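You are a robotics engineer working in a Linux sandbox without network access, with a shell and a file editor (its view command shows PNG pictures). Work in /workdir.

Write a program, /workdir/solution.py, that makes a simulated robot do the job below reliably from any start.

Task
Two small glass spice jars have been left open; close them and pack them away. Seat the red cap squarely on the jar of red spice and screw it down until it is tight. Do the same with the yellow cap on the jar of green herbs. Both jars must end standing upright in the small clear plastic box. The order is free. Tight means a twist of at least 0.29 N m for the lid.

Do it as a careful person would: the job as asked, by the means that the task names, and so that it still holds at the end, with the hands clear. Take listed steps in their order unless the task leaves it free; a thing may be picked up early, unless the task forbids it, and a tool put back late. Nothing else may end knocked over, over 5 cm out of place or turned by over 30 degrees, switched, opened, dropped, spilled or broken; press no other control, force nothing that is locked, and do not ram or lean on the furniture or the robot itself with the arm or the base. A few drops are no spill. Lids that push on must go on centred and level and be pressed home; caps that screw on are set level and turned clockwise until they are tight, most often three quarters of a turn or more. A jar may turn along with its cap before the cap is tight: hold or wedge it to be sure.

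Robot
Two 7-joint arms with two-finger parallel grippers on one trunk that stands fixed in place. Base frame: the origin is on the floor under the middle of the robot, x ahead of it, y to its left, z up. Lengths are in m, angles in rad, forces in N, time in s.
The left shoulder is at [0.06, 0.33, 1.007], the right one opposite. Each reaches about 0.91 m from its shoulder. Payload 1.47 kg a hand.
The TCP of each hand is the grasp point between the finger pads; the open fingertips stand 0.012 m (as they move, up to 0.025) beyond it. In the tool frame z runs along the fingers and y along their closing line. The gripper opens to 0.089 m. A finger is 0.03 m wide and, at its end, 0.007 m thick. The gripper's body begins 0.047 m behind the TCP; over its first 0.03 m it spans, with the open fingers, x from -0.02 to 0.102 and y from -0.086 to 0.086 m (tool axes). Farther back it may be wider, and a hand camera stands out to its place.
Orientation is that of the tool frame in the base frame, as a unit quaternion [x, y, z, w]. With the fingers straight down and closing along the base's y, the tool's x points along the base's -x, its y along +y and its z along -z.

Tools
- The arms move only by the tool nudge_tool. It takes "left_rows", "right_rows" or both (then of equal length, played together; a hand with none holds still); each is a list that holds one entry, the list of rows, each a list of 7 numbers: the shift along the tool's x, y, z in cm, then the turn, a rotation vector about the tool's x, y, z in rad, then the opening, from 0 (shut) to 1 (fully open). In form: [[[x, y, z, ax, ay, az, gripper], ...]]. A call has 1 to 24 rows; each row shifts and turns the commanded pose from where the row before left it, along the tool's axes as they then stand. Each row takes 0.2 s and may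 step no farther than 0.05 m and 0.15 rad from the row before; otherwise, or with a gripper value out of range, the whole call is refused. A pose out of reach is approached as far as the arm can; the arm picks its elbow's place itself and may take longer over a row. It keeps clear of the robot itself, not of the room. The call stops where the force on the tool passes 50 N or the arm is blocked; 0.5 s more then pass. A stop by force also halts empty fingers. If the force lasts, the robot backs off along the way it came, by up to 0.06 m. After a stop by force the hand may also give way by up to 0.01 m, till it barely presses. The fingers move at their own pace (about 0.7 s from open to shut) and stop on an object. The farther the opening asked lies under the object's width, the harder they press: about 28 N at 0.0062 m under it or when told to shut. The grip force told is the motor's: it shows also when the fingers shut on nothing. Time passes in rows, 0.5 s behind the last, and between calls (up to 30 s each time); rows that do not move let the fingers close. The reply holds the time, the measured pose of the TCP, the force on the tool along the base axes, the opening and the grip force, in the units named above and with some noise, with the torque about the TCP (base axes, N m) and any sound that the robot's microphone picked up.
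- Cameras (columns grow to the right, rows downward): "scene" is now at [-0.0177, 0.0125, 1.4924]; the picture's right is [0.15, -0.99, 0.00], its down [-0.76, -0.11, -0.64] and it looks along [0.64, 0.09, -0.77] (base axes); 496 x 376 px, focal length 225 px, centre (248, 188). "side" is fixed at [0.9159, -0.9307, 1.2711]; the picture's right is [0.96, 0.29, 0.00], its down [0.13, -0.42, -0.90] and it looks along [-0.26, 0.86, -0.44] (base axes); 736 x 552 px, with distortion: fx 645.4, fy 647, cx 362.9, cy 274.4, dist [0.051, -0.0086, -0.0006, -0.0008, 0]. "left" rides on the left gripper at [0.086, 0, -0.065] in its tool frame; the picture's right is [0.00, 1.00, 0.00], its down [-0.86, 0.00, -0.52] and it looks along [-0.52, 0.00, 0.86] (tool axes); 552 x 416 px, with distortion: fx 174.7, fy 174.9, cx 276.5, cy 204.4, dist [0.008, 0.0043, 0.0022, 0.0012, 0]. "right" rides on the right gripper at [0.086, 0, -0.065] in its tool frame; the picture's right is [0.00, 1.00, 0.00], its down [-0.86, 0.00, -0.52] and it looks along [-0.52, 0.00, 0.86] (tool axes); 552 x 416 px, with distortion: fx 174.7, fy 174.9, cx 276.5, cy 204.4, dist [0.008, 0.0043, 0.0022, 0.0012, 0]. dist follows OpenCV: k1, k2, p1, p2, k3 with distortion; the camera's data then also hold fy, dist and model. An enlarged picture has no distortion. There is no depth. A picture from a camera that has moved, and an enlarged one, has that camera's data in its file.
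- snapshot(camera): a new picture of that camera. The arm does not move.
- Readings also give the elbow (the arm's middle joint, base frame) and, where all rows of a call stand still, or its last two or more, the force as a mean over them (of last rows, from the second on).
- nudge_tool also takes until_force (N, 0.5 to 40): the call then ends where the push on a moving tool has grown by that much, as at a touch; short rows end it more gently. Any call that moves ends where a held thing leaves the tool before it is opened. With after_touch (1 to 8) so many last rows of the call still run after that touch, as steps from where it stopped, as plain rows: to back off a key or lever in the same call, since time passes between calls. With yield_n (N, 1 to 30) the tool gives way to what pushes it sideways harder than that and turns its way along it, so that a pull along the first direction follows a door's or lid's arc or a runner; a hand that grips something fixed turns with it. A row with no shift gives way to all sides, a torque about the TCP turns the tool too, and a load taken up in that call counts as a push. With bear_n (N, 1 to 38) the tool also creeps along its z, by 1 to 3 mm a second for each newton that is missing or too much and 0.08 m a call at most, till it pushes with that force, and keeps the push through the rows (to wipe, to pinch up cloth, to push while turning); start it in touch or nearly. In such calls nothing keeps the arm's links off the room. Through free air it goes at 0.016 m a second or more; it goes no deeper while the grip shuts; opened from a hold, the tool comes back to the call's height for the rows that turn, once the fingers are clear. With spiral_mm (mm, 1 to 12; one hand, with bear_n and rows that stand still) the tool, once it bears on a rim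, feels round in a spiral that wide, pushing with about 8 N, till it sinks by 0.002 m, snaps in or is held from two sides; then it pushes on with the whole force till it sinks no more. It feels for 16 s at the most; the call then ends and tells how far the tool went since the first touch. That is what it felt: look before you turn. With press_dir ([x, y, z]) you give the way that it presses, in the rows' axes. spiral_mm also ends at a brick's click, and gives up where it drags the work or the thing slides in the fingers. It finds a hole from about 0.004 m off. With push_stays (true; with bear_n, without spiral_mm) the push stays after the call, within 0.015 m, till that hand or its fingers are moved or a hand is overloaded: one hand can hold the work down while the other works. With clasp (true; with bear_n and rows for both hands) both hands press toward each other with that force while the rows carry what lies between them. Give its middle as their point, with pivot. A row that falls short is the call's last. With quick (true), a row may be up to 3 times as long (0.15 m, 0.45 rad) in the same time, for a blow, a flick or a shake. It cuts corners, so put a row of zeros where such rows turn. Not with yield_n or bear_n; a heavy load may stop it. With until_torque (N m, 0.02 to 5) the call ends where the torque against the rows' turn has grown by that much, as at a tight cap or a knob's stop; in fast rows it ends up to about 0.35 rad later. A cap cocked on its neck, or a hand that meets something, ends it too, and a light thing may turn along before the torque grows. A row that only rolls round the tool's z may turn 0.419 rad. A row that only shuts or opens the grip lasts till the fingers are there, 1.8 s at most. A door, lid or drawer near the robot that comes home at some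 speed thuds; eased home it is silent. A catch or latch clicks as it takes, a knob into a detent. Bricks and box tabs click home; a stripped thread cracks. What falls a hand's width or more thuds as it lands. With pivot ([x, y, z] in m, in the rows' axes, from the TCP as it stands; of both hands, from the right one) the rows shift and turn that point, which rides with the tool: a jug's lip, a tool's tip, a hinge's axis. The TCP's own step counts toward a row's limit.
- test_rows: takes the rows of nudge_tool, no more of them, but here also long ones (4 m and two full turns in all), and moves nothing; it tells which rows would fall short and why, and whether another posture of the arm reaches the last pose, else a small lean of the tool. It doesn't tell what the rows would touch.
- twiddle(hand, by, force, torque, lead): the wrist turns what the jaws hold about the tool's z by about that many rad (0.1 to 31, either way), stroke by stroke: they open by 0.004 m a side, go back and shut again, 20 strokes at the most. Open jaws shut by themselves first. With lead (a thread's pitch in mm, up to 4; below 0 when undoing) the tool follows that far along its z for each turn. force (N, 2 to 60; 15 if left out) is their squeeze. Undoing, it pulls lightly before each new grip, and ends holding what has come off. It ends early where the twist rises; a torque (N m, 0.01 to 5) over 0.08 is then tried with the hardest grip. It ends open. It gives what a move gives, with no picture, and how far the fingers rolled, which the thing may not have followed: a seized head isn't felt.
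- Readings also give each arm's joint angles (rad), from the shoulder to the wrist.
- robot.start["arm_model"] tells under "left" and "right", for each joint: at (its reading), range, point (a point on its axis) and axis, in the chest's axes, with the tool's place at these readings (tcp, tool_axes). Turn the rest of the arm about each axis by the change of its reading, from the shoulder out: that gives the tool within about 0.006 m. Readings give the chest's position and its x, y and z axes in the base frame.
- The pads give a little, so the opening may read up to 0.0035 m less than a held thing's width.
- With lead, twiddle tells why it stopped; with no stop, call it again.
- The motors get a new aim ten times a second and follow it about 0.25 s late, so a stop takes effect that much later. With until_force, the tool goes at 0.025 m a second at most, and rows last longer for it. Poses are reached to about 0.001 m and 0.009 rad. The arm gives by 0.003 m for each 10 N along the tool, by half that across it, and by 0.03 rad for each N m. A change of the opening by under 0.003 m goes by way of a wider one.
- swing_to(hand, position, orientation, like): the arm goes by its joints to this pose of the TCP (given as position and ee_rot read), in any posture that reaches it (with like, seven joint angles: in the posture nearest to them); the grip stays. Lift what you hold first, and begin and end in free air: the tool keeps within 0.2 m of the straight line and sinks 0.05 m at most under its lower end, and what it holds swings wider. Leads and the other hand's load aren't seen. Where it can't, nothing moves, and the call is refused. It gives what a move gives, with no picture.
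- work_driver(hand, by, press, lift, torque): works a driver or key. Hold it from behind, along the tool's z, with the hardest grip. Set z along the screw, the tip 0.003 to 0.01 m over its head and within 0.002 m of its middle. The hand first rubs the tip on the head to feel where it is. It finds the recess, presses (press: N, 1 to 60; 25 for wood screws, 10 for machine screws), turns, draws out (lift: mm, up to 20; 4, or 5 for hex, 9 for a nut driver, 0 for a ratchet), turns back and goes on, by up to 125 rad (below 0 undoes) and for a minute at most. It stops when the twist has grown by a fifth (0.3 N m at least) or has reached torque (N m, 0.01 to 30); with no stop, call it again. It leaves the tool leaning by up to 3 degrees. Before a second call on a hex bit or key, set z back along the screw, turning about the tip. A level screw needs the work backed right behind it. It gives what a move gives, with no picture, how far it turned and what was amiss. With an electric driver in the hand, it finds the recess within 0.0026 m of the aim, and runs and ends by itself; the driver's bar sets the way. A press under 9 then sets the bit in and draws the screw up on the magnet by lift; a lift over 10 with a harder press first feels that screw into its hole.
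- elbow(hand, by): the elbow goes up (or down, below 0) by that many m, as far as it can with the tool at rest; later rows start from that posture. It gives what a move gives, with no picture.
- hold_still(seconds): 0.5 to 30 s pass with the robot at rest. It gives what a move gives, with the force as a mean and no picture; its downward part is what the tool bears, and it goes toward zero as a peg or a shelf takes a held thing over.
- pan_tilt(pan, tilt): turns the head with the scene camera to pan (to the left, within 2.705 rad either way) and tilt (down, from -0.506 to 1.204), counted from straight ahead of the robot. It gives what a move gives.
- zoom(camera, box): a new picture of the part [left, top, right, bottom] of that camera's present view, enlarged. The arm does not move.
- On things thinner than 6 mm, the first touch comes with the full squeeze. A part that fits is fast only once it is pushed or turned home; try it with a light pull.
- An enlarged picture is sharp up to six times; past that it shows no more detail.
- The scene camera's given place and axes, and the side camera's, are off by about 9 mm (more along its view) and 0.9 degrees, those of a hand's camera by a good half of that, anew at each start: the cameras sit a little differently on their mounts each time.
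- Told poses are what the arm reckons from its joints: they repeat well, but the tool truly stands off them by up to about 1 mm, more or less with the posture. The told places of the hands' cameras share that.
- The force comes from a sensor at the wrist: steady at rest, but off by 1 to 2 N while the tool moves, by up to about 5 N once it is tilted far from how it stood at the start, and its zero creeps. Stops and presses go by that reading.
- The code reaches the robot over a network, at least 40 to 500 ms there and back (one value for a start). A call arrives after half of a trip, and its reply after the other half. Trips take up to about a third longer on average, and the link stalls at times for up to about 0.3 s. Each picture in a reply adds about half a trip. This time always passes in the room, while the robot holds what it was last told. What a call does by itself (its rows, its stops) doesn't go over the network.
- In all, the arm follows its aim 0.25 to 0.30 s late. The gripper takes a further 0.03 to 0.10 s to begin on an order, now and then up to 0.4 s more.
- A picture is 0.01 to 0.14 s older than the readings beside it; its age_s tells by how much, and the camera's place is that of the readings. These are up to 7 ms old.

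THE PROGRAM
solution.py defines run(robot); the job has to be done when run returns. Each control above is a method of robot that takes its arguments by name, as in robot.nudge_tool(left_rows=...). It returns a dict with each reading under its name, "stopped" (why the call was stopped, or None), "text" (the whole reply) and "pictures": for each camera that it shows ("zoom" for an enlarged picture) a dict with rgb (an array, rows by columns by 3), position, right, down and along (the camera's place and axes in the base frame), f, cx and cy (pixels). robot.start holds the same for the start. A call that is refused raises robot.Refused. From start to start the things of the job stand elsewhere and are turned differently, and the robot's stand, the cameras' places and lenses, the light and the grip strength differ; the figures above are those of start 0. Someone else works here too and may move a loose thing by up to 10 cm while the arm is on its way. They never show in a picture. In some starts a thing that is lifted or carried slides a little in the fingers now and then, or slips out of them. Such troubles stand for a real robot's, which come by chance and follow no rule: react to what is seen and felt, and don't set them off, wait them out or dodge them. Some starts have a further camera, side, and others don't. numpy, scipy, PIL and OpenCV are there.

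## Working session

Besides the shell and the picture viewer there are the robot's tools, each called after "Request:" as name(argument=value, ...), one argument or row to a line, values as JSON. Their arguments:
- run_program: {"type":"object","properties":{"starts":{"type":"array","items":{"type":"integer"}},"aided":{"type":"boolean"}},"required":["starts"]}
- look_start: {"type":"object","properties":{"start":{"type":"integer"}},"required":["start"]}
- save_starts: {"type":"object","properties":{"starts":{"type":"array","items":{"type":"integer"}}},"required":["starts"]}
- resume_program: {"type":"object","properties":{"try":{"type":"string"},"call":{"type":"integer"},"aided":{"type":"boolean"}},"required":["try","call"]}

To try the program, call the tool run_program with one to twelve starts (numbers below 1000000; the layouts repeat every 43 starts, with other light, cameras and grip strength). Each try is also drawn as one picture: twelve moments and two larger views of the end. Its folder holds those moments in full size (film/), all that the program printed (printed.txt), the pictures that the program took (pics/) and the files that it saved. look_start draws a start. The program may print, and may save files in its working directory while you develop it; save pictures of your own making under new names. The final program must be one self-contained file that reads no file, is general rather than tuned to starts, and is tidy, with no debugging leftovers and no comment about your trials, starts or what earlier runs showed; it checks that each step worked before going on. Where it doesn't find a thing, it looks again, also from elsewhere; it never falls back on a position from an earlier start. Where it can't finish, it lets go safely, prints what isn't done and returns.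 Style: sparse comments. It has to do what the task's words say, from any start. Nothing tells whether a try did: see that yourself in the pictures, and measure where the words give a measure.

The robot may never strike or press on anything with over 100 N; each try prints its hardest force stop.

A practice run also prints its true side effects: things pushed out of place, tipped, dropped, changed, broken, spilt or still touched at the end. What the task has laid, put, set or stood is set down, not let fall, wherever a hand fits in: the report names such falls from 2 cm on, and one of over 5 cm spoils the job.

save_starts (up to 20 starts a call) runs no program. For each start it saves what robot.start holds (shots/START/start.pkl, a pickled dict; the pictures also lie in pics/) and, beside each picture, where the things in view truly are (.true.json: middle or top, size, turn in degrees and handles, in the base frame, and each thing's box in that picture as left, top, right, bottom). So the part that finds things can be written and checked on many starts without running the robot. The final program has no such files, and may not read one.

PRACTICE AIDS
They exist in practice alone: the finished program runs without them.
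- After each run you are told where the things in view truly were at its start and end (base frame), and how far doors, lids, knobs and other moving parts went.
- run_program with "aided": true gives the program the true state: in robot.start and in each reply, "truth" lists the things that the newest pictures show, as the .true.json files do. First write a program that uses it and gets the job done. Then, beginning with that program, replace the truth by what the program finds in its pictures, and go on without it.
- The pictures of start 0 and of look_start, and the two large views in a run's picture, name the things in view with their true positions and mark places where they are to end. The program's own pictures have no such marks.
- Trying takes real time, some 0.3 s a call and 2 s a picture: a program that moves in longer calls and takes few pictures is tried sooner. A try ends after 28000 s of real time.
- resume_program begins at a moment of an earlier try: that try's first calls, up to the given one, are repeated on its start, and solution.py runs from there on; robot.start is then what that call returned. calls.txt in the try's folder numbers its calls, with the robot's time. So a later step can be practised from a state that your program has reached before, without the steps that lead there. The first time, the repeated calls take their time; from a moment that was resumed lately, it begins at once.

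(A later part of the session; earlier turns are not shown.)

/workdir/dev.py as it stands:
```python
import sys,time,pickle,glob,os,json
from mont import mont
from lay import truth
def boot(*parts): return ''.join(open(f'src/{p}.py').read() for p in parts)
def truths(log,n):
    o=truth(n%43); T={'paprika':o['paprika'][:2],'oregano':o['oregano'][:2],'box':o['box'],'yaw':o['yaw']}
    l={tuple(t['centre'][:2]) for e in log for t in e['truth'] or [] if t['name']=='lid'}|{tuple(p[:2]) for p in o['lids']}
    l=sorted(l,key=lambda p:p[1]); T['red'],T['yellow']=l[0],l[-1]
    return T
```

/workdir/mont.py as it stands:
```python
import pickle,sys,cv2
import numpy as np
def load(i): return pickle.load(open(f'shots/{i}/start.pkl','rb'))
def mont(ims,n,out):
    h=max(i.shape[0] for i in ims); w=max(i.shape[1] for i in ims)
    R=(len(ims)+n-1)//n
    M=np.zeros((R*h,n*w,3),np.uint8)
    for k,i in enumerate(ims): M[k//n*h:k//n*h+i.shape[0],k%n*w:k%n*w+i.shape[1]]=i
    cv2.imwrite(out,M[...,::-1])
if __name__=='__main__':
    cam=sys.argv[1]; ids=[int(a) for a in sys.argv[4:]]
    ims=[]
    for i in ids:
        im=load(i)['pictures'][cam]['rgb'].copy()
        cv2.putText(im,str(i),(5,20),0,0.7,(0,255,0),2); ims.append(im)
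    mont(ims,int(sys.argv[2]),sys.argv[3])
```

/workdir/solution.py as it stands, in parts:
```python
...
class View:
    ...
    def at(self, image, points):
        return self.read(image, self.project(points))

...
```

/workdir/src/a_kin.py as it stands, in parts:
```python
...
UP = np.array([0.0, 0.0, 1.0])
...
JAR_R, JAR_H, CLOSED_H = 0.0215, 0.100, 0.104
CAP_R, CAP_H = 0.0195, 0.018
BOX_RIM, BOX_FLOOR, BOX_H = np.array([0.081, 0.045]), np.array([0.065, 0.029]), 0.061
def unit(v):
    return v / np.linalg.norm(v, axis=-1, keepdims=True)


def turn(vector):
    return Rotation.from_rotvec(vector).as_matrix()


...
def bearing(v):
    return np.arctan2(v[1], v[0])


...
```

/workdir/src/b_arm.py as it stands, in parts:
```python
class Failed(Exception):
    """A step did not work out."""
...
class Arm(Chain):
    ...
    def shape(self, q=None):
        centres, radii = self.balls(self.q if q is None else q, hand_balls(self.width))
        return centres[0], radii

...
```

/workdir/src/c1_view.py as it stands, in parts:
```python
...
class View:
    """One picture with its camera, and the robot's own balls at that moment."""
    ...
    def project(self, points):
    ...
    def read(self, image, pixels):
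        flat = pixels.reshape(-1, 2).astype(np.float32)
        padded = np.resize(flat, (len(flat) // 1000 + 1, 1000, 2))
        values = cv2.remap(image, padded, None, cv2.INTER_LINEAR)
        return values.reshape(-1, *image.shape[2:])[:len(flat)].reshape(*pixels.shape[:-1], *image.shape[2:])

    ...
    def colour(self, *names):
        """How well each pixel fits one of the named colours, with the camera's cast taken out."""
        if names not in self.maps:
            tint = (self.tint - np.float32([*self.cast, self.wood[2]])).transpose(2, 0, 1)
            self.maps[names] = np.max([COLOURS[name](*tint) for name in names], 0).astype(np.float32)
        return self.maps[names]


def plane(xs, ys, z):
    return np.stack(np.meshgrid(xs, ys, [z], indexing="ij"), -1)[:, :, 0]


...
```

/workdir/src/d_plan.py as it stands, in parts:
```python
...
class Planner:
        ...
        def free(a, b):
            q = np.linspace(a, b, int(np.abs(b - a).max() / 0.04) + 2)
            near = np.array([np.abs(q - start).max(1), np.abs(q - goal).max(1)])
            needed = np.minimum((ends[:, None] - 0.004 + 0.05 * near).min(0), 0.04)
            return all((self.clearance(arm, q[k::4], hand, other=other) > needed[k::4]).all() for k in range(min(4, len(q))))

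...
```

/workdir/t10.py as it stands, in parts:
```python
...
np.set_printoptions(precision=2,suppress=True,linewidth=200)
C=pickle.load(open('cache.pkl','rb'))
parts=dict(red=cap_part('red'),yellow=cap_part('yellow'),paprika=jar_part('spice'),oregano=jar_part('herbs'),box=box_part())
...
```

```bash
cd /workdir && cat > src/c2_find.py <<'EOF'


def ring(radius, z, half=(0, 0)):
    """A circle, or a rectangle with its corners rounded by the radius."""
    angles = (np.arange(32) + 0.5) * np.pi / 16
    around = np.column_stack([np.cos(angles), np.sin(angles)])
    return np.column_stack([radius * around + np.sign(around) * half, np.full(32, z)])


def drum(radius, low, high):
    return np.vstack([ring(radius, low), ring(radius, high)])


def lattice(*spans):
    return np.stack(np.meshgrid(*spans, indexing="ij"), -1).reshape(-1, len(spans))


def placed(points, P, R):
    return points @ R.swapaxes(-1, -2) + P[..., None, :]


class Part:
    """A convex solid, the colours along its outline, and spots that show the first of them.

    Its measures take a view and a stack of poses, and give a share and how much of it could be seen.
    """

    def __init__(self, corners, colours, spots):
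        self.corners, self.colours, self.spots = corners, colours, spots

    def outline(self, view, P, R):
        """Pixels of the outline at nearby poses, and the pixel step per metre outward."""
        p, axes = P[len(P) // 2], R[len(P) // 2]
        pixels = view.project(placed(self.corners, p, axes))
        hull = cv2.convexHull(pixels.astype(np.float32), returnPoints=False)[:, 0]
        hull = np.append(hull, hull[0])
        sides = np.diff(pixels[hull], axis=0)
        arc = np.append(0, np.cumsum(np.linalg.norm(sides, axis=1) + 1e-9))
        along = (np.arange(64) + 0.5) / 64 * arc[-1]
        points = np.column_stack([np.interp(along, arc, column) for column in self.corners[hull].T])
        outward = unit(sides[np.searchsorted(arc, along) - 1] @ [[0, -1], [1, 0]] + 1e-12)
        depth = np.maximum((placed(points, p, axes) - view.eye) @ view.axes[:, 2], 0.02)
        return view.project(placed(points, P, R)), outward * view.f[0] / depth[:, None]

    def filled(self, view, P, R):
        pixels = view.project(placed(self.spots, P, R))
        seen = view.read(view.open, pixels)
        return (seen * view.read(view.colour(self.colours[0]), pixels)).mean(1), seen.mean(1)

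    def edged(self, view, P, R, blur=0.003):
        pixels, outward = self.outline(view, P, R)
        step = outward * np.maximum(blur, 1.1 / np.linalg.norm(outward, axis=1))[:, None]
        inner, outer = pixels - step, pixels + step
        seen = view.read(view.open, inner) * view.read(view.open, outer)
        change = np.linalg.norm((view.read(view.tint, inner) - view.read(view.tint, outer)) * [1, 1, 0.5], axis=2)
        return (seen * view.read(view.colour(*self.colours), inner) * change / (change + 0.2)).mean(1), seen.mean(1)

    def alone(self, view, P, R):
        pixels, outward = self.outline(view, P, R)
        seen = view.read(view.open, pixels + 0.009 * outward)
        return (seen * (1 - view.read(view.colour(self.colours[0]), pixels + 0.009 * outward))).mean(1), seen.mean(1)


def agreement(measure, views, P, R, **options):
    """Mean of a measure over the views that show the poses, near views counting more."""
    total, weight = np.zeros(len(P)), np.full(len(P), 0.15)
    for view in views:
        share, seen = measure(view, P, R, **options)
        near = np.clip(0.35 / np.linalg.norm(P - view.eye, axis=1), 0, 1.5) ** 2
        total, weight = total + near * share, weight + near * seen
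    return total / weight


def settle(parts, views, poses, x, spread):
    """Refine the numbers x of a pose on ever finer lattices; gives them and how well the parts fit."""
    x, spread = np.array(x, float), np.array(spread, float)
    steps = lattice(*[np.linspace(-1, 1, 7 if len(x) < 3 else 5)] * len(x))
    while spread[0] > 0.0003:
        P, R = poses(x + steps * spread)
        blur = np.clip(0.6 * spread[0], 0.001, 0.008)
        x = x + spread * steps[sum(agreement(part.edged, views, P, R, blur=blur) for part in parts).argmax()]
        spread *= 0.4 if len(x) < 3 else 0.55
    P, R = poses(x[None])
    edges = np.mean([agreement(part.edged, views, P, R) for part in parts])
    return x, np.sqrt(edges * agreement(parts[0].filled, views, P, R) * agreement(parts[0].alone, views, P, R))[0]


def cap_part(colour, low=0.0):
    return Part(drum(CAP_R, low, low + CAP_H), [colour], np.vstack([ring(0.012, low + CAP_H)[::4], [0, 0, low + CAP_H / 2]]))


class Thing:
    """One of the job's things, and where it was last seen: p is the middle of its foot."""

    SPACING, SPREAD, TURNS = 0.007, [0.012, 0.012], []

    def __init__(self, name, part, radius, height, least):
        self.name, self.parts, self.radius, self.height, self.least = name, [part], radius, height, least
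        self.ground = Part(None, ["table"], ring(radius + 0.02, 0)[::4])
        self.p, self.R = None, np.eye(3)

    def poses(self, X, level):
        turns = X[:, 2:] * UP if X.shape[1] > 2 else np.zeros((len(X), 3))
        return np.column_stack([X[:, :2], np.full(len(X), level)]), turn(turns)

    def adopt(self, x, level):
        self.p, self.R = (stack[0] for stack in self.poses(x[None], level))

    def confirm(self, views):
        """Refine its place, if the views show it about where it is thought to be."""
        x, level = [*self.p[:2], bearing(self.R[:, 0])][:len(self.SPREAD)], self.p[2]
        x, fit = settle(self.parts, views, lambda X: self.poses(X, level), x, self.SPREAD)
        if fit > self.least:
            self.adopt(x, level)
        return fit > self.least

    def find(self, views, room):
        """Search the table for it."""
        low, high = room.bounds()
        X = lattice(*(np.arange(a, b, self.SPACING) for a, b in zip(low, high)), *self.TURNS)
        P, R = self.poses(X, room.level)
        promise = agreement(self.parts[0].filled, views, P, R)
        X, P, R, promise = (column[promise > 0.15] for column in (X, P, R, promise))
        around = Part(None, self.parts[0].colours, self.ground.spots)
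        promise *= agreement(self.ground.filled, views, P, R) * (1 - agreement(around.filled, views, P, R)) ** 2
        best, place = self.least, None
        for _ in range(8):
            if not (promise > 0.03).any():
                break
            first = X[promise.argmax()]
            promise[np.linalg.norm(X[:, :2] - first[:2], axis=1) < 0.03] = 0
            x, fit = settle(self.parts, views, lambda X: self.poses(X, room.level), first, self.SPREAD)
            fit *= np.sqrt(agreement(self.ground.filled, views, *self.poses(x[None], room.level))[0])
            if fit > best:
                best, place = fit, x
        if place is not None:
            self.adopt(place, room.level)
        return place is not None

    def distance(self, points):
        local = (points - self.p) @ self.R
        beside = np.hypot(local[..., 0], local[..., 1]) - self.radius
        beyond = np.abs(local[..., 2] - self.height / 2) - self.height / 2
        return np.hypot(np.maximum(beside, 0), np.maximum(beyond, 0))

    def covers(self, points, margin):
        return self.distance(points) < margin

    def balls(self):
        """Balls that cover it, in its own frame."""
        layers = np.linspace(0.009, self.height - 0.009, int(self.height / 0.02) + 1)
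        return np.array([[*p, 0.009] for z in layers for p in ring(self.radius - 0.008, z)[::4]])


class Cap(Thing):
    def __init__(self, colour):
        super().__init__(f"{colour} cap", cap_part(colour), CAP_R, CAP_H, 0.42)
        self.colour = colour


class Jar(Thing):
    def __init__(self, contents, cap):
        body = Part(drum(JAR_R - 0.001, 0.002, 0.067), [contents, "label"], np.vstack([ring(0.01, 0.066)[::4], [0, 0, 0.066]]))
        super().__init__(f"jar of {contents}", body, JAR_R, JAR_H, 0.28)
        self.body, self.cap = body, cap
        self.capped = self.tight = self.packed = False

    def wear_cap(self, capped):
        self.capped, self.height = capped, CLOSED_H if capped else JAR_H
        self.parts = [cap_part(self.cap.colour, CLOSED_H - CAP_H)] * capped + [self.body]
        self.cap.p = None


class Box(Thing):
    SPACING, SPREAD, TURNS = 0.015, [0.015, 0.015, 0.3], [np.arange(6) * np.pi / 6]

    def __init__(self):
        rim, floor = ring(0.02, BOX_H, BOX_RIM - 0.02), ring(0.015, 0.0, BOX_FLOOR - 0.013)
        walls = Part(np.vstack([rim, floor]), ["haze"], (0.7 * rim + 0.3 * floor)[::2] * [0.92, 0.86, 1])
        super().__init__("box", walls, BOX_RIM[0], BOX_H, 0.35)
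        self.ground = Part(None, ["table"], ring(0.05, 0, BOX_RIM - 0.02)[::2])

    def outside(self, points, rise):
        """Signed distance from the walls at that share of their height."""
        corner = np.abs((points - self.p) @ self.R[:, :2]) - BOX_FLOOR - rise * (BOX_RIM - BOX_FLOOR) + 0.015
        return np.linalg.norm(np.maximum(corner, 0), axis=-1) + np.minimum(corner.max(-1), 0) - 0.015

    def distance(self, points):
        height = points[..., 2] - self.p[2]
        wall = np.hypot(self.outside(points, np.clip(height / BOX_H, 0, 1)[..., None]), np.maximum(height - BOX_H, 0))
        return np.minimum(wall, np.hypot(self.outside(points, 1), height - BOX_H))

    def covers(self, points, margin):
        return self.outside(points, 1) < margin
EOF
cat > src/c3_room.py <<'EOF'


class Room:
    """The table, the job's things, and as obstacles all the space through which no view has seen bare wood."""

    CELL, TALL = 0.01, 0.16

    def __init__(self, level, things):
        self.level, self.things, self.field = level, things, None
        self.grid = plane(np.arange(-0.1, 1.3, self.CELL / 2), np.arange(-1.3, 1.0, self.CELL / 2), level)
        self.voxels = self.grid[::2, ::2, None] + (np.arange(self.CELL / 2, self.TALL, self.CELL)[:, None] * UP)
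        self.bare, self.cover = np.zeros((2, *self.grid.shape[:2]))
        self.free = np.zeros(self.voxels.shape[:3])
        self.known = np.zeros(self.grid.shape[:2], bool)

    def carve(self, view):
        wood = cv2.erode(view.colour("table") * view.open, np.ones((2, 2)))
        pixels = view.project(self.grid)
        self.bare += view.read(wood, pixels)
        self.cover += view.read(view.open, pixels) / np.linalg.norm(self.grid - view.eye, axis=2) ** 3
        solid = self.free < 0.9
        self.free[solid] += view.at(wood, self.voxels[solid])

    def wood(self):
        patches, _ = ndimage.label(ndimage.binary_opening(self.bare > 0.9, iterations=5))
        sizes = np.bincount(patches.ravel())
        sizes[0] = 0
        if not sizes.any():
            raise Failed("no table is in view")
        return sizes[patches] > 0.2 * sizes.max()

    def bounds(self):
        spots = self.grid[self.wood(), :2]
        return spots.min(0) - 0.05, spots.max(0) + 0.05

    def update(self):
        spots = self.grid[self.wood(), :2]
        sides = spatial.ConvexHull(spots[::3]).equations
        beyond = self.grid[..., :2] @ sides[:, :2].T + sides[:, 2]
        self.edge = -beyond.max(2)
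        towards_robot = beyond[..., sides[:, 2] > 0].max(2) > -0.015
        for thing in self.things:
            if thing.p is not None:
                self.known |= thing.covers(self.grid, 0.02)
        taken = (self.bare < 0.9) & ~self.known & ~(towards_robot & (self.cover > 0))
        glass = ndimage.binary_fill_holes(ndimage.binary_closing(taken, iterations=2) & (self.edge > 0.01)) & ~taken
        glass = ndimage.binary_opening(glass & ~self.known, iterations=6)
        patches, _ = ndimage.label(taken | glass)
        taken = (patches > 0) & (np.bincount(patches.ravel())[patches] > 12)
        layers = np.arange(1, self.free.shape[2] + 1)
        tops = np.maximum(((self.free < 0.9) * layers).max(2), 2 + 2 * glass[::2, ::2])
        tops *= ndimage.binary_dilation(taken)[::2, ::2]
        self.tops = tops
        self.field = (ndimage.distance_transform_edt(np.arange(30) >= tops[..., None]) - 0.5) * self.CELL

    def distance(self, points, skip=()):
        """From points to the nearest thing on the table."""
        if self.field is None:
            return points[..., 2] - self.level - self.TALL
        index = (points - self.voxels[0, 0, 0]) / self.CELL
        distance = ndimage.map_coordinates(self.field, np.moveaxis(index, -1, 0), order=1, mode="nearest")
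        for thing in self.things:
            if thing.p is not None and thing not in skip:
                distance = np.minimum(distance, thing.distance(points))
        return distance

    def gap(self, centres, radii, skip=(), skimming=False):
        """Smallest gap of each stack of balls. The table's height is well known, so a hand at work may skim it."""
        over = centres[..., 2] - radii - self.level
        return np.minimum(self.distance(centres, skip) - radii, 8 * over + 0.008 if skimming else over).min(1)

    def standing_room(self, places, skip=()):
        """How far places on the table are from its edge and from other things."""
        index = (places - self.grid[0, 0])[:, :2].T / (self.CELL / 2)
        edge = ndimage.map_coordinates(self.edge, index, order=1)
        inside = [thing.covers(places, 0) for thing in self.things if thing.p is not None and thing not in skip]
        return np.minimum(edge, self.distance(places + 0.015 * UP, skip)) * ~np.any(inside, 0)
EOF
cat > t11.py <<'EOF'
from dev import *
exec(boot('a_kin','b_arm','c1_view','c2_find','c3_room'))
np.set_printoptions(precision=2,suppress=True,linewidth=200)
C=pickle.load(open('cache.pkl','rb'))
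ims=[]
for n,(log,m,l,T) in C.items():
    V=[View(e['pic'],e['side'],m[e['side']],e['shapes']) for e in log]
    for s in ('left','right'):
        c=np.median([v.cast for v in V if v.side==s],0)
        for v in V:
            if v.side==s: v.cast=c
    r,y=Cap('red'),Cap('yellow'); th=dict(red=r,yellow=y,paprika=Jar('spice',r),oregano=Jar('herbs',y),box=Box())
    t0=time.time(); room=Room(l,list(th.values()))
    for v in V: room.carve(v)
    t1=time.time(); out=''
    for k,t in th.items():
        out+=f' {k} '+(str(np.round((t.p[:2]-T[k])*1000,1)) if t.find(V,room) else 'NONE')
    t2=time.time(); room.update(); t3=time.time()
    print(n,out,np.array([t1-t0,t2-t1,t3-t2]))
    im=cv2.applyColorMap((room.tops*15).astype(np.uint8),cv2.COLORMAP_JET)[...,::-1].copy(); im[room.tops==0]=40
    im[(room.edge[::2,::2]>0)&(room.tops==0)]=(130,90,60); im[room.known[::2,::2]]=255
    ims.append(cv2.resize(im[::-1,::-1],None,fx=2.5,fy=2.5,interpolation=0))
mont(ims,3,'v/a.png')
EOF
python3 t11.py
```

```text
0  red [-1.9  2.5] yellow [1.1 2. ] paprika [-2.8  1.2] oregano [0.6 2.8] box [-6.4  3.2] [1.01 7.98 0.13]
1  red [1.2 1.3] yellow [0.2 1. ] paprika NONE oregano [0.6 1.1] box [2.5 2.9] [0.68 4.88 0.14]
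12  red [ 1.2 -1.5] yellow [ 0.7 -0.6] paprika [-3.2 -3.8] oregano [-0.3 -1.9] box [-0.6 -2.3] [0.88 9.06 0.12]
13  red [-1.1 -0.7] yellow [-0.8 -0.5] paprika [-1.3 -0.2] oregano [-1.8 -0.1] box NONE [0.8  7.59 0.11]
20  red [-1.   2.6] yellow [-0.1  1.3] paprika NONE oregano [-2.7 -0.1] box [-1.4  2.4] [0.7  5.8  0.13]
25  red [-0.5  0.8] yellow [-0.3 -0.3] paprika [-1.3  4.5] oregano [-2.1  2.8] box [-0.6  1.5] [0.72 6.65 0.13]
27  red [ 0.  -0.7] yellow [ 0.6 -1. ] paprika NONE oregano [-2.4 -0.8] box [-2.2 -0.5] [0.77 7.02 0.13]
3  red [-2.1 -1.1] yellow [ 0.6 -0.4] paprika [-2.1 -3. ] oregano [ 0.4 -0.7] box NONE [0.78 8.35 0.14]
33  red [-0.2 -1.3] yellow [0.6 0.2] paprika [ 0.6 -3.1] oregano [-1.6 -2.2] box [-0.8 -0.7] [0.8  8.36 0.16]
39  red [-0.6 -0.4] yellow [-0.4  0.5] paprika [-2.2 -2.3] oregano [ 0.4 -3.3] box [-1.6 -0.4] [0.97 9.73 0.19]
```

View /workdir/v/a.png

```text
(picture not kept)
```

```bash
cd /workdir && ls src && cat > t12.py <<'EOF'
from dev import *
exec(boot('a_kin','b_arm','c1_view','c2_find','c3_room'))
np.set_printoptions(precision=2,suppress=True,linewidth=200)
C=pickle.load(open('cache.pkl','rb'))
ims=[]
for n,k in ((1,'paprika'),(20,'paprika'),(27,'paprika'),(25,'paprika'),(3,'box'),(13,'box')):
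    log,m,l,T=C[n]
    V=[View(e['pic'],e['side'],m[e['side']],e['shapes']) for e in log]
    for s in ('left','right'):
        c=np.median([v.cast for v in V if v.side==s],0)
        for v in V:
            if v.side==s: v.cast=c
    t=Box() if k=='box' else Jar('spice',Cap('red'))
    x=np.array([*T[k],np.radians(T['yaw'])][:len(t.SPREAD)])
    x2,fit=settle(t.parts,V,lambda X:t.poses(X,l),x,t.SPREAD); P,R=t.poses(x2[None],l); p=t.parts[0]
    print(n,k,(x2-x)*1000,fit,[round(agreement(f,V,P,R)[0],2) for f in (p.edged,p.filled,p.alone,t.ground.filled,Part(None,p.colours,t.ground.spots).filled)])
    row=[];row2=[]
    for v in V:
        Pm=P[0]+0.04*UP; px=v.project(Pm)
        if v.at(v.open,Pm[None])[0]<0.5: continue
        kk=175*(0.13 if k=='box' else 0.075)/((Pm-v.eye)@v.axes[:,2])
        M=np.array([[kk/70,0,px[0]-kk],[0,kk/70,px[1]-kk]])
        w=lambda im:cv2.warpAffine(im,M,(140,140),flags=cv2.WARP_INVERSE_MAP|cv2.INTER_CUBIC).clip(0,255).astype(np.uint8)
        row.append(w(v.rgb)); row2.append(w(255*np.dstack([v.colour(p.colours[0]),v.colour('table')*0.4,v.colour('label')])))
    for r in (row,row2): ims+=(r+[np.zeros((140,140,3),np.uint8)]*12)[:12]
mont(ims,12,'v/a.png')
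EOF
python3 t12.py
```

```text
a_kin.py
b_arm.py
c1_view.py
c2_find.py
c3_room.py
d_plan.py
x_base.py
x_exp.py
x_sv.py
1 paprika [-0.26  0.64] 0.38862978663352826 [np.float64(0.25), np.float64(0.66), np.float64(0.92), np.float64(0.61), np.float64(0.11)]
20 paprika [-3.08  0.92] 0.38849127626498314 [np.float64(0.24), np.float64(0.66), np.float64(0.96), np.float64(0.48), np.float64(0.07)]
27 paprika [-3.88 -3.8 ] 0.426658839784327 [np.float64(0.26), np.float64(0.71), np.float64(0.98), np.float64(0.47), np.float64(0.12)]
25 paprika [-1.24  4.48] 0.4314835088494439 [np.float64(0.27), np.float64(0.71), np.float64(0.96), np.float64(0.92), np.float64(0.11)]
3 box [ -1.86  -2.06 -62.08] 0.5877144971445952 [np.float64(0.41), np.float64(0.94), np.float64(0.9), np.float64(0.58), np.float64(0.3)]
13 box [ -2.93   0.17 -21.56] 0.6255359118233612 [np.float64(0.5), np.float64(0.96), np.float64(0.81), np.float64(0.4), np.float64(0.48)]
```

View /workdir/v/a.png

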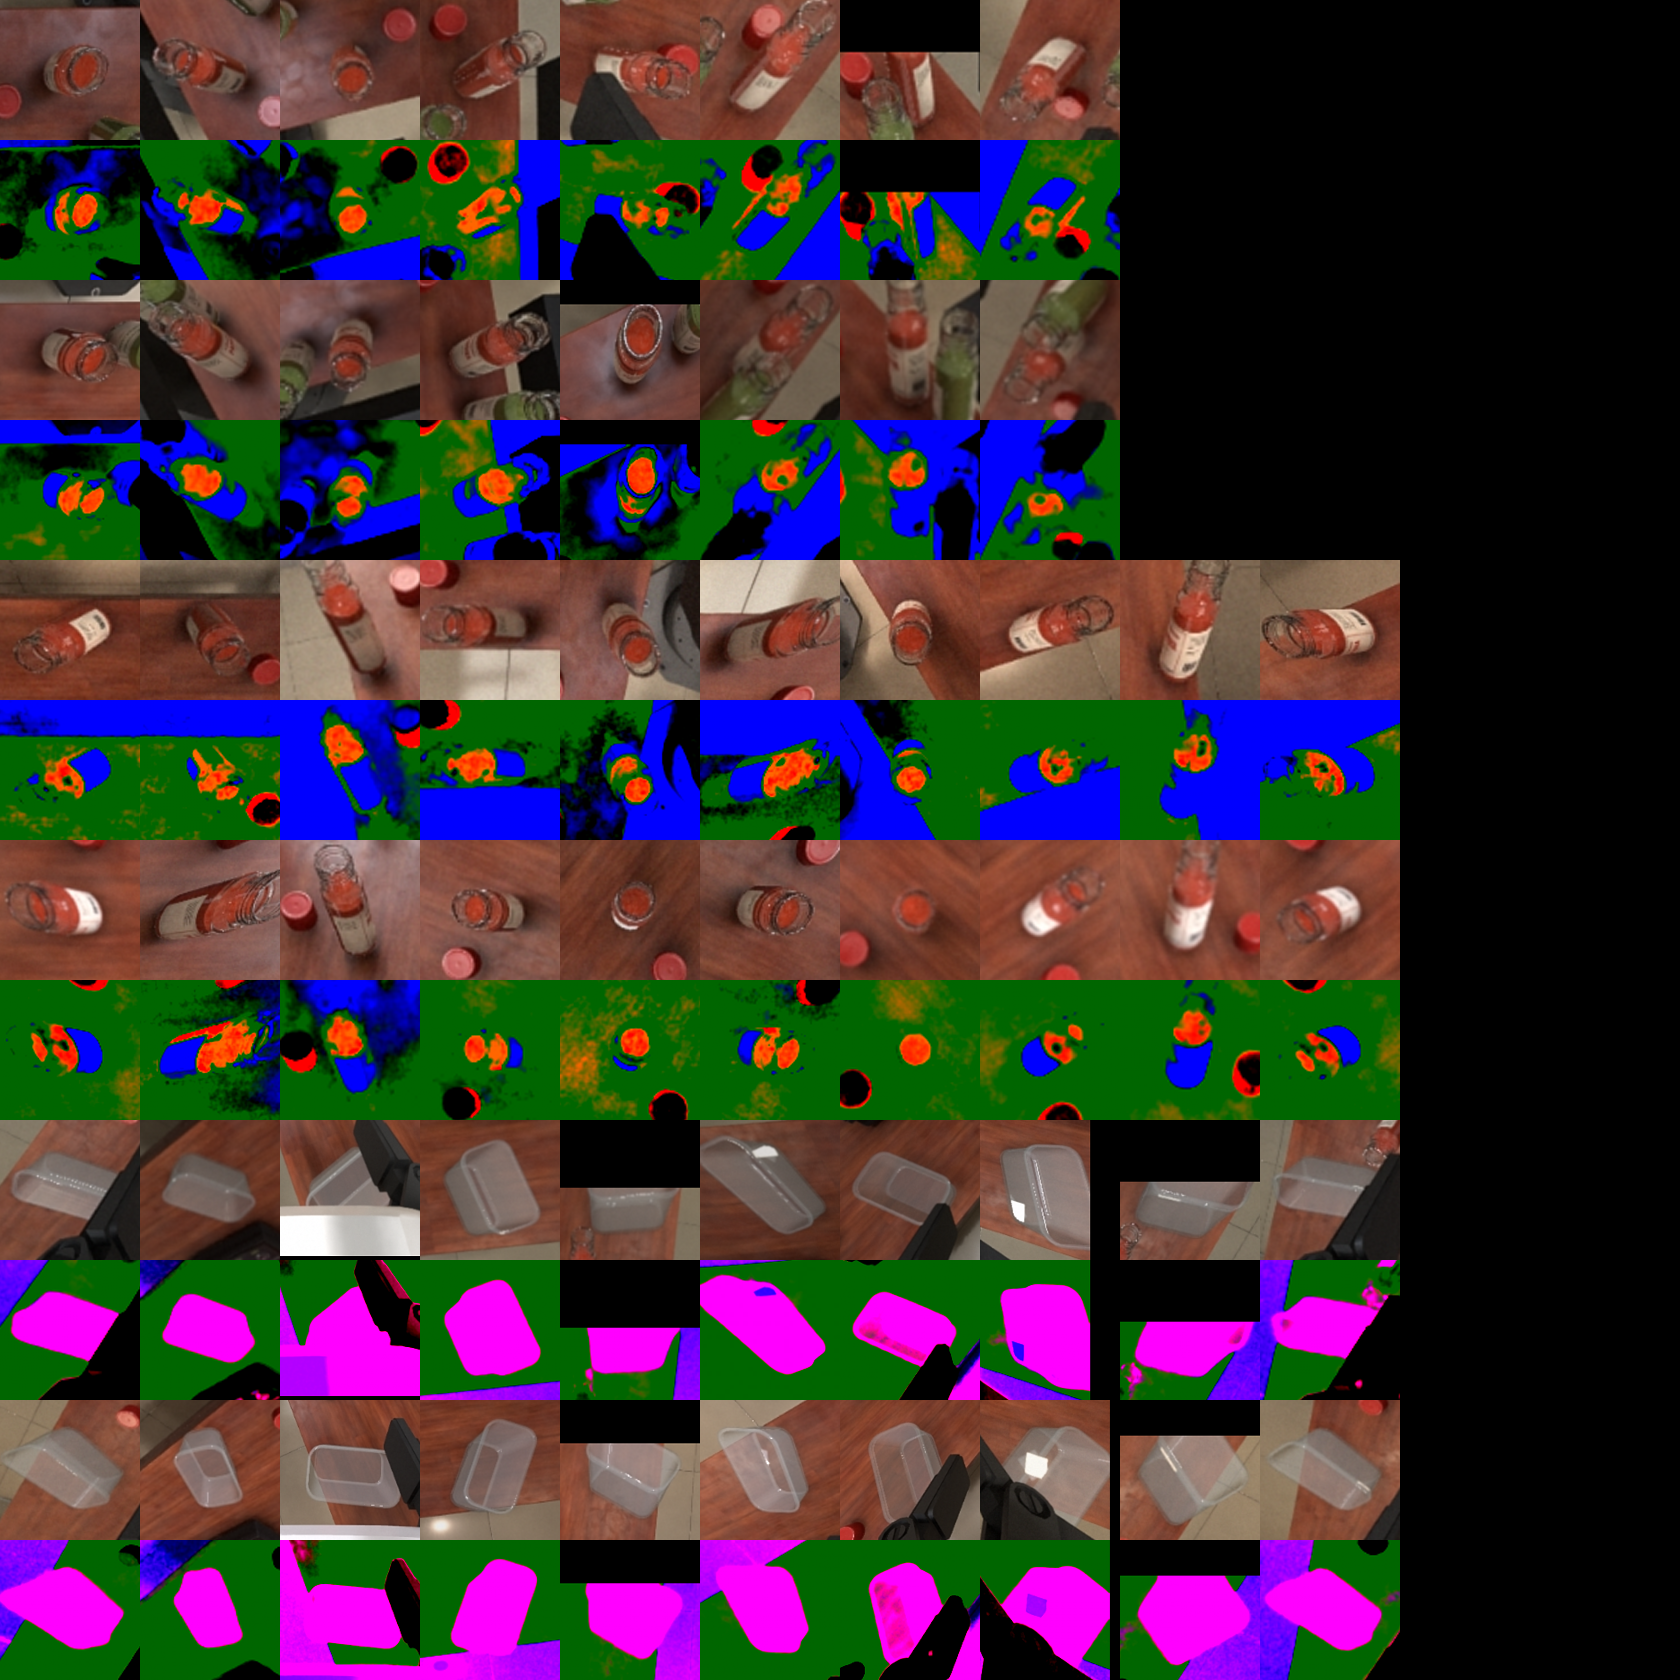

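```bash
cd /workdir && python3 - <<'EOF'
s=open('src/c2_find.py').read()
old=s[s.index('    P, R = poses(x[None])\n    edges'):s.index('def cap_part')]
s=s.replace(old,'''    return x, likeness(parts, views, *poses(x[None]))


''')
s=s.replace('''def settle(parts''','''def likeness(parts, views, P, R, blur=0.003):
    edges = np.mean([agreement(part.edged, views, P, R, blur=blur) for part in parts])
    return np.sqrt(edges * agreement(parts[0].filled, views, P, R) * agreement(parts[0].alone, views, P, R))[0]


def settle(parts''')
old=s[s.index('    def find(self, views, room):'):s.index('    def distance(self, points):\n        local')]
s=s.replace(old,'''    def find(self, views, room):
        """Search the open table for it."""
        low, high = room.bounds()
        X = lattice(*(np.arange(a, b, self.SPACING) for a, b in zip(low, high)), *self.TURNS)
        X = X[room.read(room.edge, X) > 0.005]
        X = X[room.read(room.bulky, X) < self.CROWDED]
        P, R = self.poses(X, room.level)
        around = Part(None, self.parts[0].colours, self.parts[0].spots[::2] * [self.HALO, self.HALO, 1])
        promise = agreement(self.parts[0].filled, views, P, R) * (1 - agreement(around.filled, views, P, R))
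        guesses = []
        while promise.max() > 0.1 and len(guesses) < 30:
            i = promise.argmax()
            guesses.append((likeness(self.parts, views, P[i, None], R[i, None], 0.005), i))
            promise[np.linalg.norm(P - P[i], axis=1) < 0.6 * self.radius] = 0
        fits = [settle(self.parts, views, lambda X: self.poses(X, room.level), X[i], self.SPREAD) for _, i in sorted(guesses)[-4:]]
        x, fit = max(fits, key=lambda found: found[1], default=(None, 0))
        if fit > self.least:
            self.adopt(x, room.level)
        return fit > self.least

''')
s=s.replace("SPACING, SPREAD, TURNS = 0.007, [0.012, 0.012], []","SPACING, SPREAD, TURNS, HALO, CROWDED = 0.007, [0.012, 0.012], [], 3.0, 0.5")
s=s.replace("SPACING, SPREAD, TURNS = 0.015, [0.015, 0.015, 0.3], [np.arange(6) * np.pi / 6]","SPACING, SPREAD, TURNS, HALO, CROWDED = 0.015, [0.015, 0.015, 0.3], [np.arange(6) * np.pi / 6], 2.0, 2.0")
s=s.replace('''        self.ground = Part(None, ["table"], ring(radius + 0.02, 0)[::4])\n''','').replace('''        self.ground = Part(None, ["table"], ring(0.05, 0, BOX_RIM - 0.02)[::2])\n''','')
s=s.replace("CAP_R, CAP_H, 0.42)","CAP_R, CAP_H, 0.45)").replace("JAR_R, JAR_H, 0.28)","JAR_R, JAR_H, 0.29)").replace("BOX_H, 0.35)","BOX_H, 0.42)")
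open('src/c2_find.py','w').write(s)

s=open('src/c3_room.py').read()
old=s[s.index('    def update(self):'):s.index('    def distance(self, points, skip')]
s=s.replace(old,'''    def update(self):
        sides = spatial.ConvexHull(self.grid[self.wood(), :2][::3]).equations
        beyond = self.grid[..., :2] @ sides[:, :2].T + sides[:, 2]
        self.edge = -beyond.max(2)
        aisle = (beyond[..., sides[:, 2] > 0].max(2) > -0.015) & ((self.cover > 0) | (self.grid[..., 0] < 0.2))
        for thing in self.things:
            if thing.p is not None:
                self.known |= thing.covers(self.grid, 0.02)
        patches, _ = ndimage.label((self.bare < 0.9) & ~self.known & ~aisle)
        taken = (patches > 0) & (np.bincount(patches.ravel())[patches] > 12)
        # Wood that is fenced in by a rim lies under a glass lid.
        fence = ndimage.distance_transform_edt(~(taken & (self.edge > 0.02))) < 7
        core = ndimage.binary_opening(ndimage.binary_fill_holes(fence) & ~fence, iterations=8)
        glass = ndimage.binary_dilation(core, iterations=9) & ~self.known
        patches, _ = ndimage.label((taken | glass) & (self.edge > 0.02))
        self.bulky = (patches > 0) & (np.bincount(patches.ravel())[patches] > 800)
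        tops = ((self.free < 0.9) * np.arange(1, self.free.shape[2] + 1)).max(2)
        self.tops = np.maximum(tops, (2 + 2 * glass + 2 * core)[::2, ::2]) * ndimage.binary_dilation(taken | glass)[::2, ::2]
        self.field = (ndimage.distance_transform_edt(np.arange(30) >= self.tops[..., None]) - 0.5) * self.CELL

    def read(self, chart, places):
        index = (places[:, :2] - self.grid[0, 0, :2]).T / (self.CELL / 2)
        return ndimage.map_coordinates(chart.astype(float), index, order=1)

''')
s=s.replace('''        index = (places - self.grid[0, 0])[:, :2].T / (self.CELL / 2)
        edge = ndimage.map_coordinates(self.edge, index, order=1)
''','').replace("np.minimum(edge, self.distance","np.minimum(self.read(self.edge, places), self.distance")
open('src/c3_room.py','w').write(s)
s=open('t11.py').read()
s=s.replace("    t1=time.time(); out=''","    room.update(); t1=time.time(); out=''")
s=s.replace("if t.find(V,room) else 'NONE')","+f'{FIT}' if t.find(V,room) else f'NONE{FIT}')")
s=s.replace("np.set_printoptions","""_settle=settle; FIT=[]
def settle(*a):
    r=_settle(*a); FIT.append(round(float(r[1]),2)); return r
np.set_printoptions""").replace("        out+=","        FIT.clear(); out+=")
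open('t11.py','w').write(s)
EOF
python3 t11.py
```

```text
0  red [-1.9  2.5][0.38, 0.37, 0.77, 0.77] yellow [1.1 2.1][0.34, 0.83, 0.83, 0.83] paprika [-2.7  1.2][0.43, 0.43, 0.43, 0.43] oregano [0.5 2.8][0.63, 0.63, 0.63, 0.63] box [-6.6  3. ][0.57, 0.47, 0.23, 0.57] [1.24 4.05 0.17]
1  red [1.3 1.3][0.24, 0.59, 0.59, 0.59] yellow [0.2 1.1][0.33, 0.83, 0.83, 0.83] paprika [-0.2  0.6][0.24, 0.38, 0.22, 0.39] oregano [0.7 1. ][0.6, 0.6, 0.6, 0.6] box [2.5 3. ][0.29, 0.3, 0.29, 0.73] [0.94 4.86 0.21]
12  red [ 1.1 -1.5][0.79, 0.79, 0.79, 0.79] yellow [ 0.7 -0.6][0.83, 0.83, 0.83, 0.83] paprika [-3.2 -3.7][0.5, 0.5, 0.5, 0.5] oregano [-0.5 -1.8][0.64, 0.64, 0.64, 0.64] box [-0.6 -2.3][0.46, 0.26, 0.65, 0.76] [1.13 5.98 0.17]
13  red [-1.  -0.8][0.34, 0.34, 0.66, 0.66] yellow [-0.9 -0.4][0.81, 0.39, 0.81, 0.81] paprika [-1.3 -0.2][0.16, 0.45, 0.44, 0.45] oregano [-1.7 -0.1][0.59, 0.59, 0.59, 0.59] box [-2.8  0.3][0.25, 0.21, 0.29, 0.63] [1.07 5.14 0.14]
20  red [-1.1  2.4][0.6, 0.6, 0.34, 0.6] yellow [-0.1  1.2][0.82, 0.35, 0.82, 0.82] paprika [-3.   0.9][0.39, 0.39, 0.39, 0.39] oregano [-2.7 -0.1][0.61, 0.61, 0.61, 0.61] box [-0.3  1.9][0.24, 0.17, 0.39, 0.63] [0.89 4.75 0.14]
25  red [-0.5  0.8][0.73, 0.73, 0.73, 0.73] yellow [-0.3 -0.3][0.68, 0.36, 0.68, 0.68] paprika [-1.3  4.5][0.18, 0.43, 0.43, 0.43] oregano [-2.5  2.8][0.55, 0.55, 0.55, 0.55] box [-0.6  1.5][0.33, 0.2, 0.3, 0.7] [0.79 4.99 0.13]
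27  red [-0.1 -0.8][0.68, 0.32, 0.69, 0.68] yellow [ 0.7 -1.1][0.76, 0.76, 0.76, 0.76] paprika [-3.8 -3.8][0.43, 0.42, 0.42, 0.42] oregano [-2.5 -0.8][0.61, 0.61, 0.61, 0.61] box [-2.2 -0.5][0.28, 0.24, 0.28, 0.74] [0.83 5.42 0.13]
3  red [-2.1 -1.1][0.32, 0.34, 0.68, 0.68] yellow [ 0.6 -0.4][0.42, 0.82, 0.42, 0.82] paprika [-2.1 -3.1][0.44, 0.44, 0.44, 0.44] oregano [ 0.3 -0.7][0.61, 0.61, 0.61, 0.61] box [-2.  -2.1][0.23, 0.24, 0.25, 0.59] [0.97 5.73 0.13]
33  red [-0.2 -1.3][0.31, 0.74, 0.35, 0.74] yellow [0.5 0.1][0.4, 0.82, 0.82, 0.82] paprika [ 0.7 -3.3][0.43, 0.43, 0.43, 0.43] oregano [-1.5 -2. ][0.6, 0.6, 0.6, 0.6] box [-0.6 -0.8][0.25, 0.29, 0.25, 0.67] [0.89 5.31 0.16]
39  red [-0.6 -0.4][0.62, 0.35, 0.62, 0.62] yellow [-0.4  0.5][0.83, 0.83, 0.83, 0.83] paprika [-2.  -1.8][0.37, 0.37, 0.37, 0.37] oregano [ 0.5 -3.1][0.61, 0.61, 0.61, 0.61] box [-1.6 -0.4][0.24, 0.27, 0.29, 0.68] [1.36 5.65 0.13]
```

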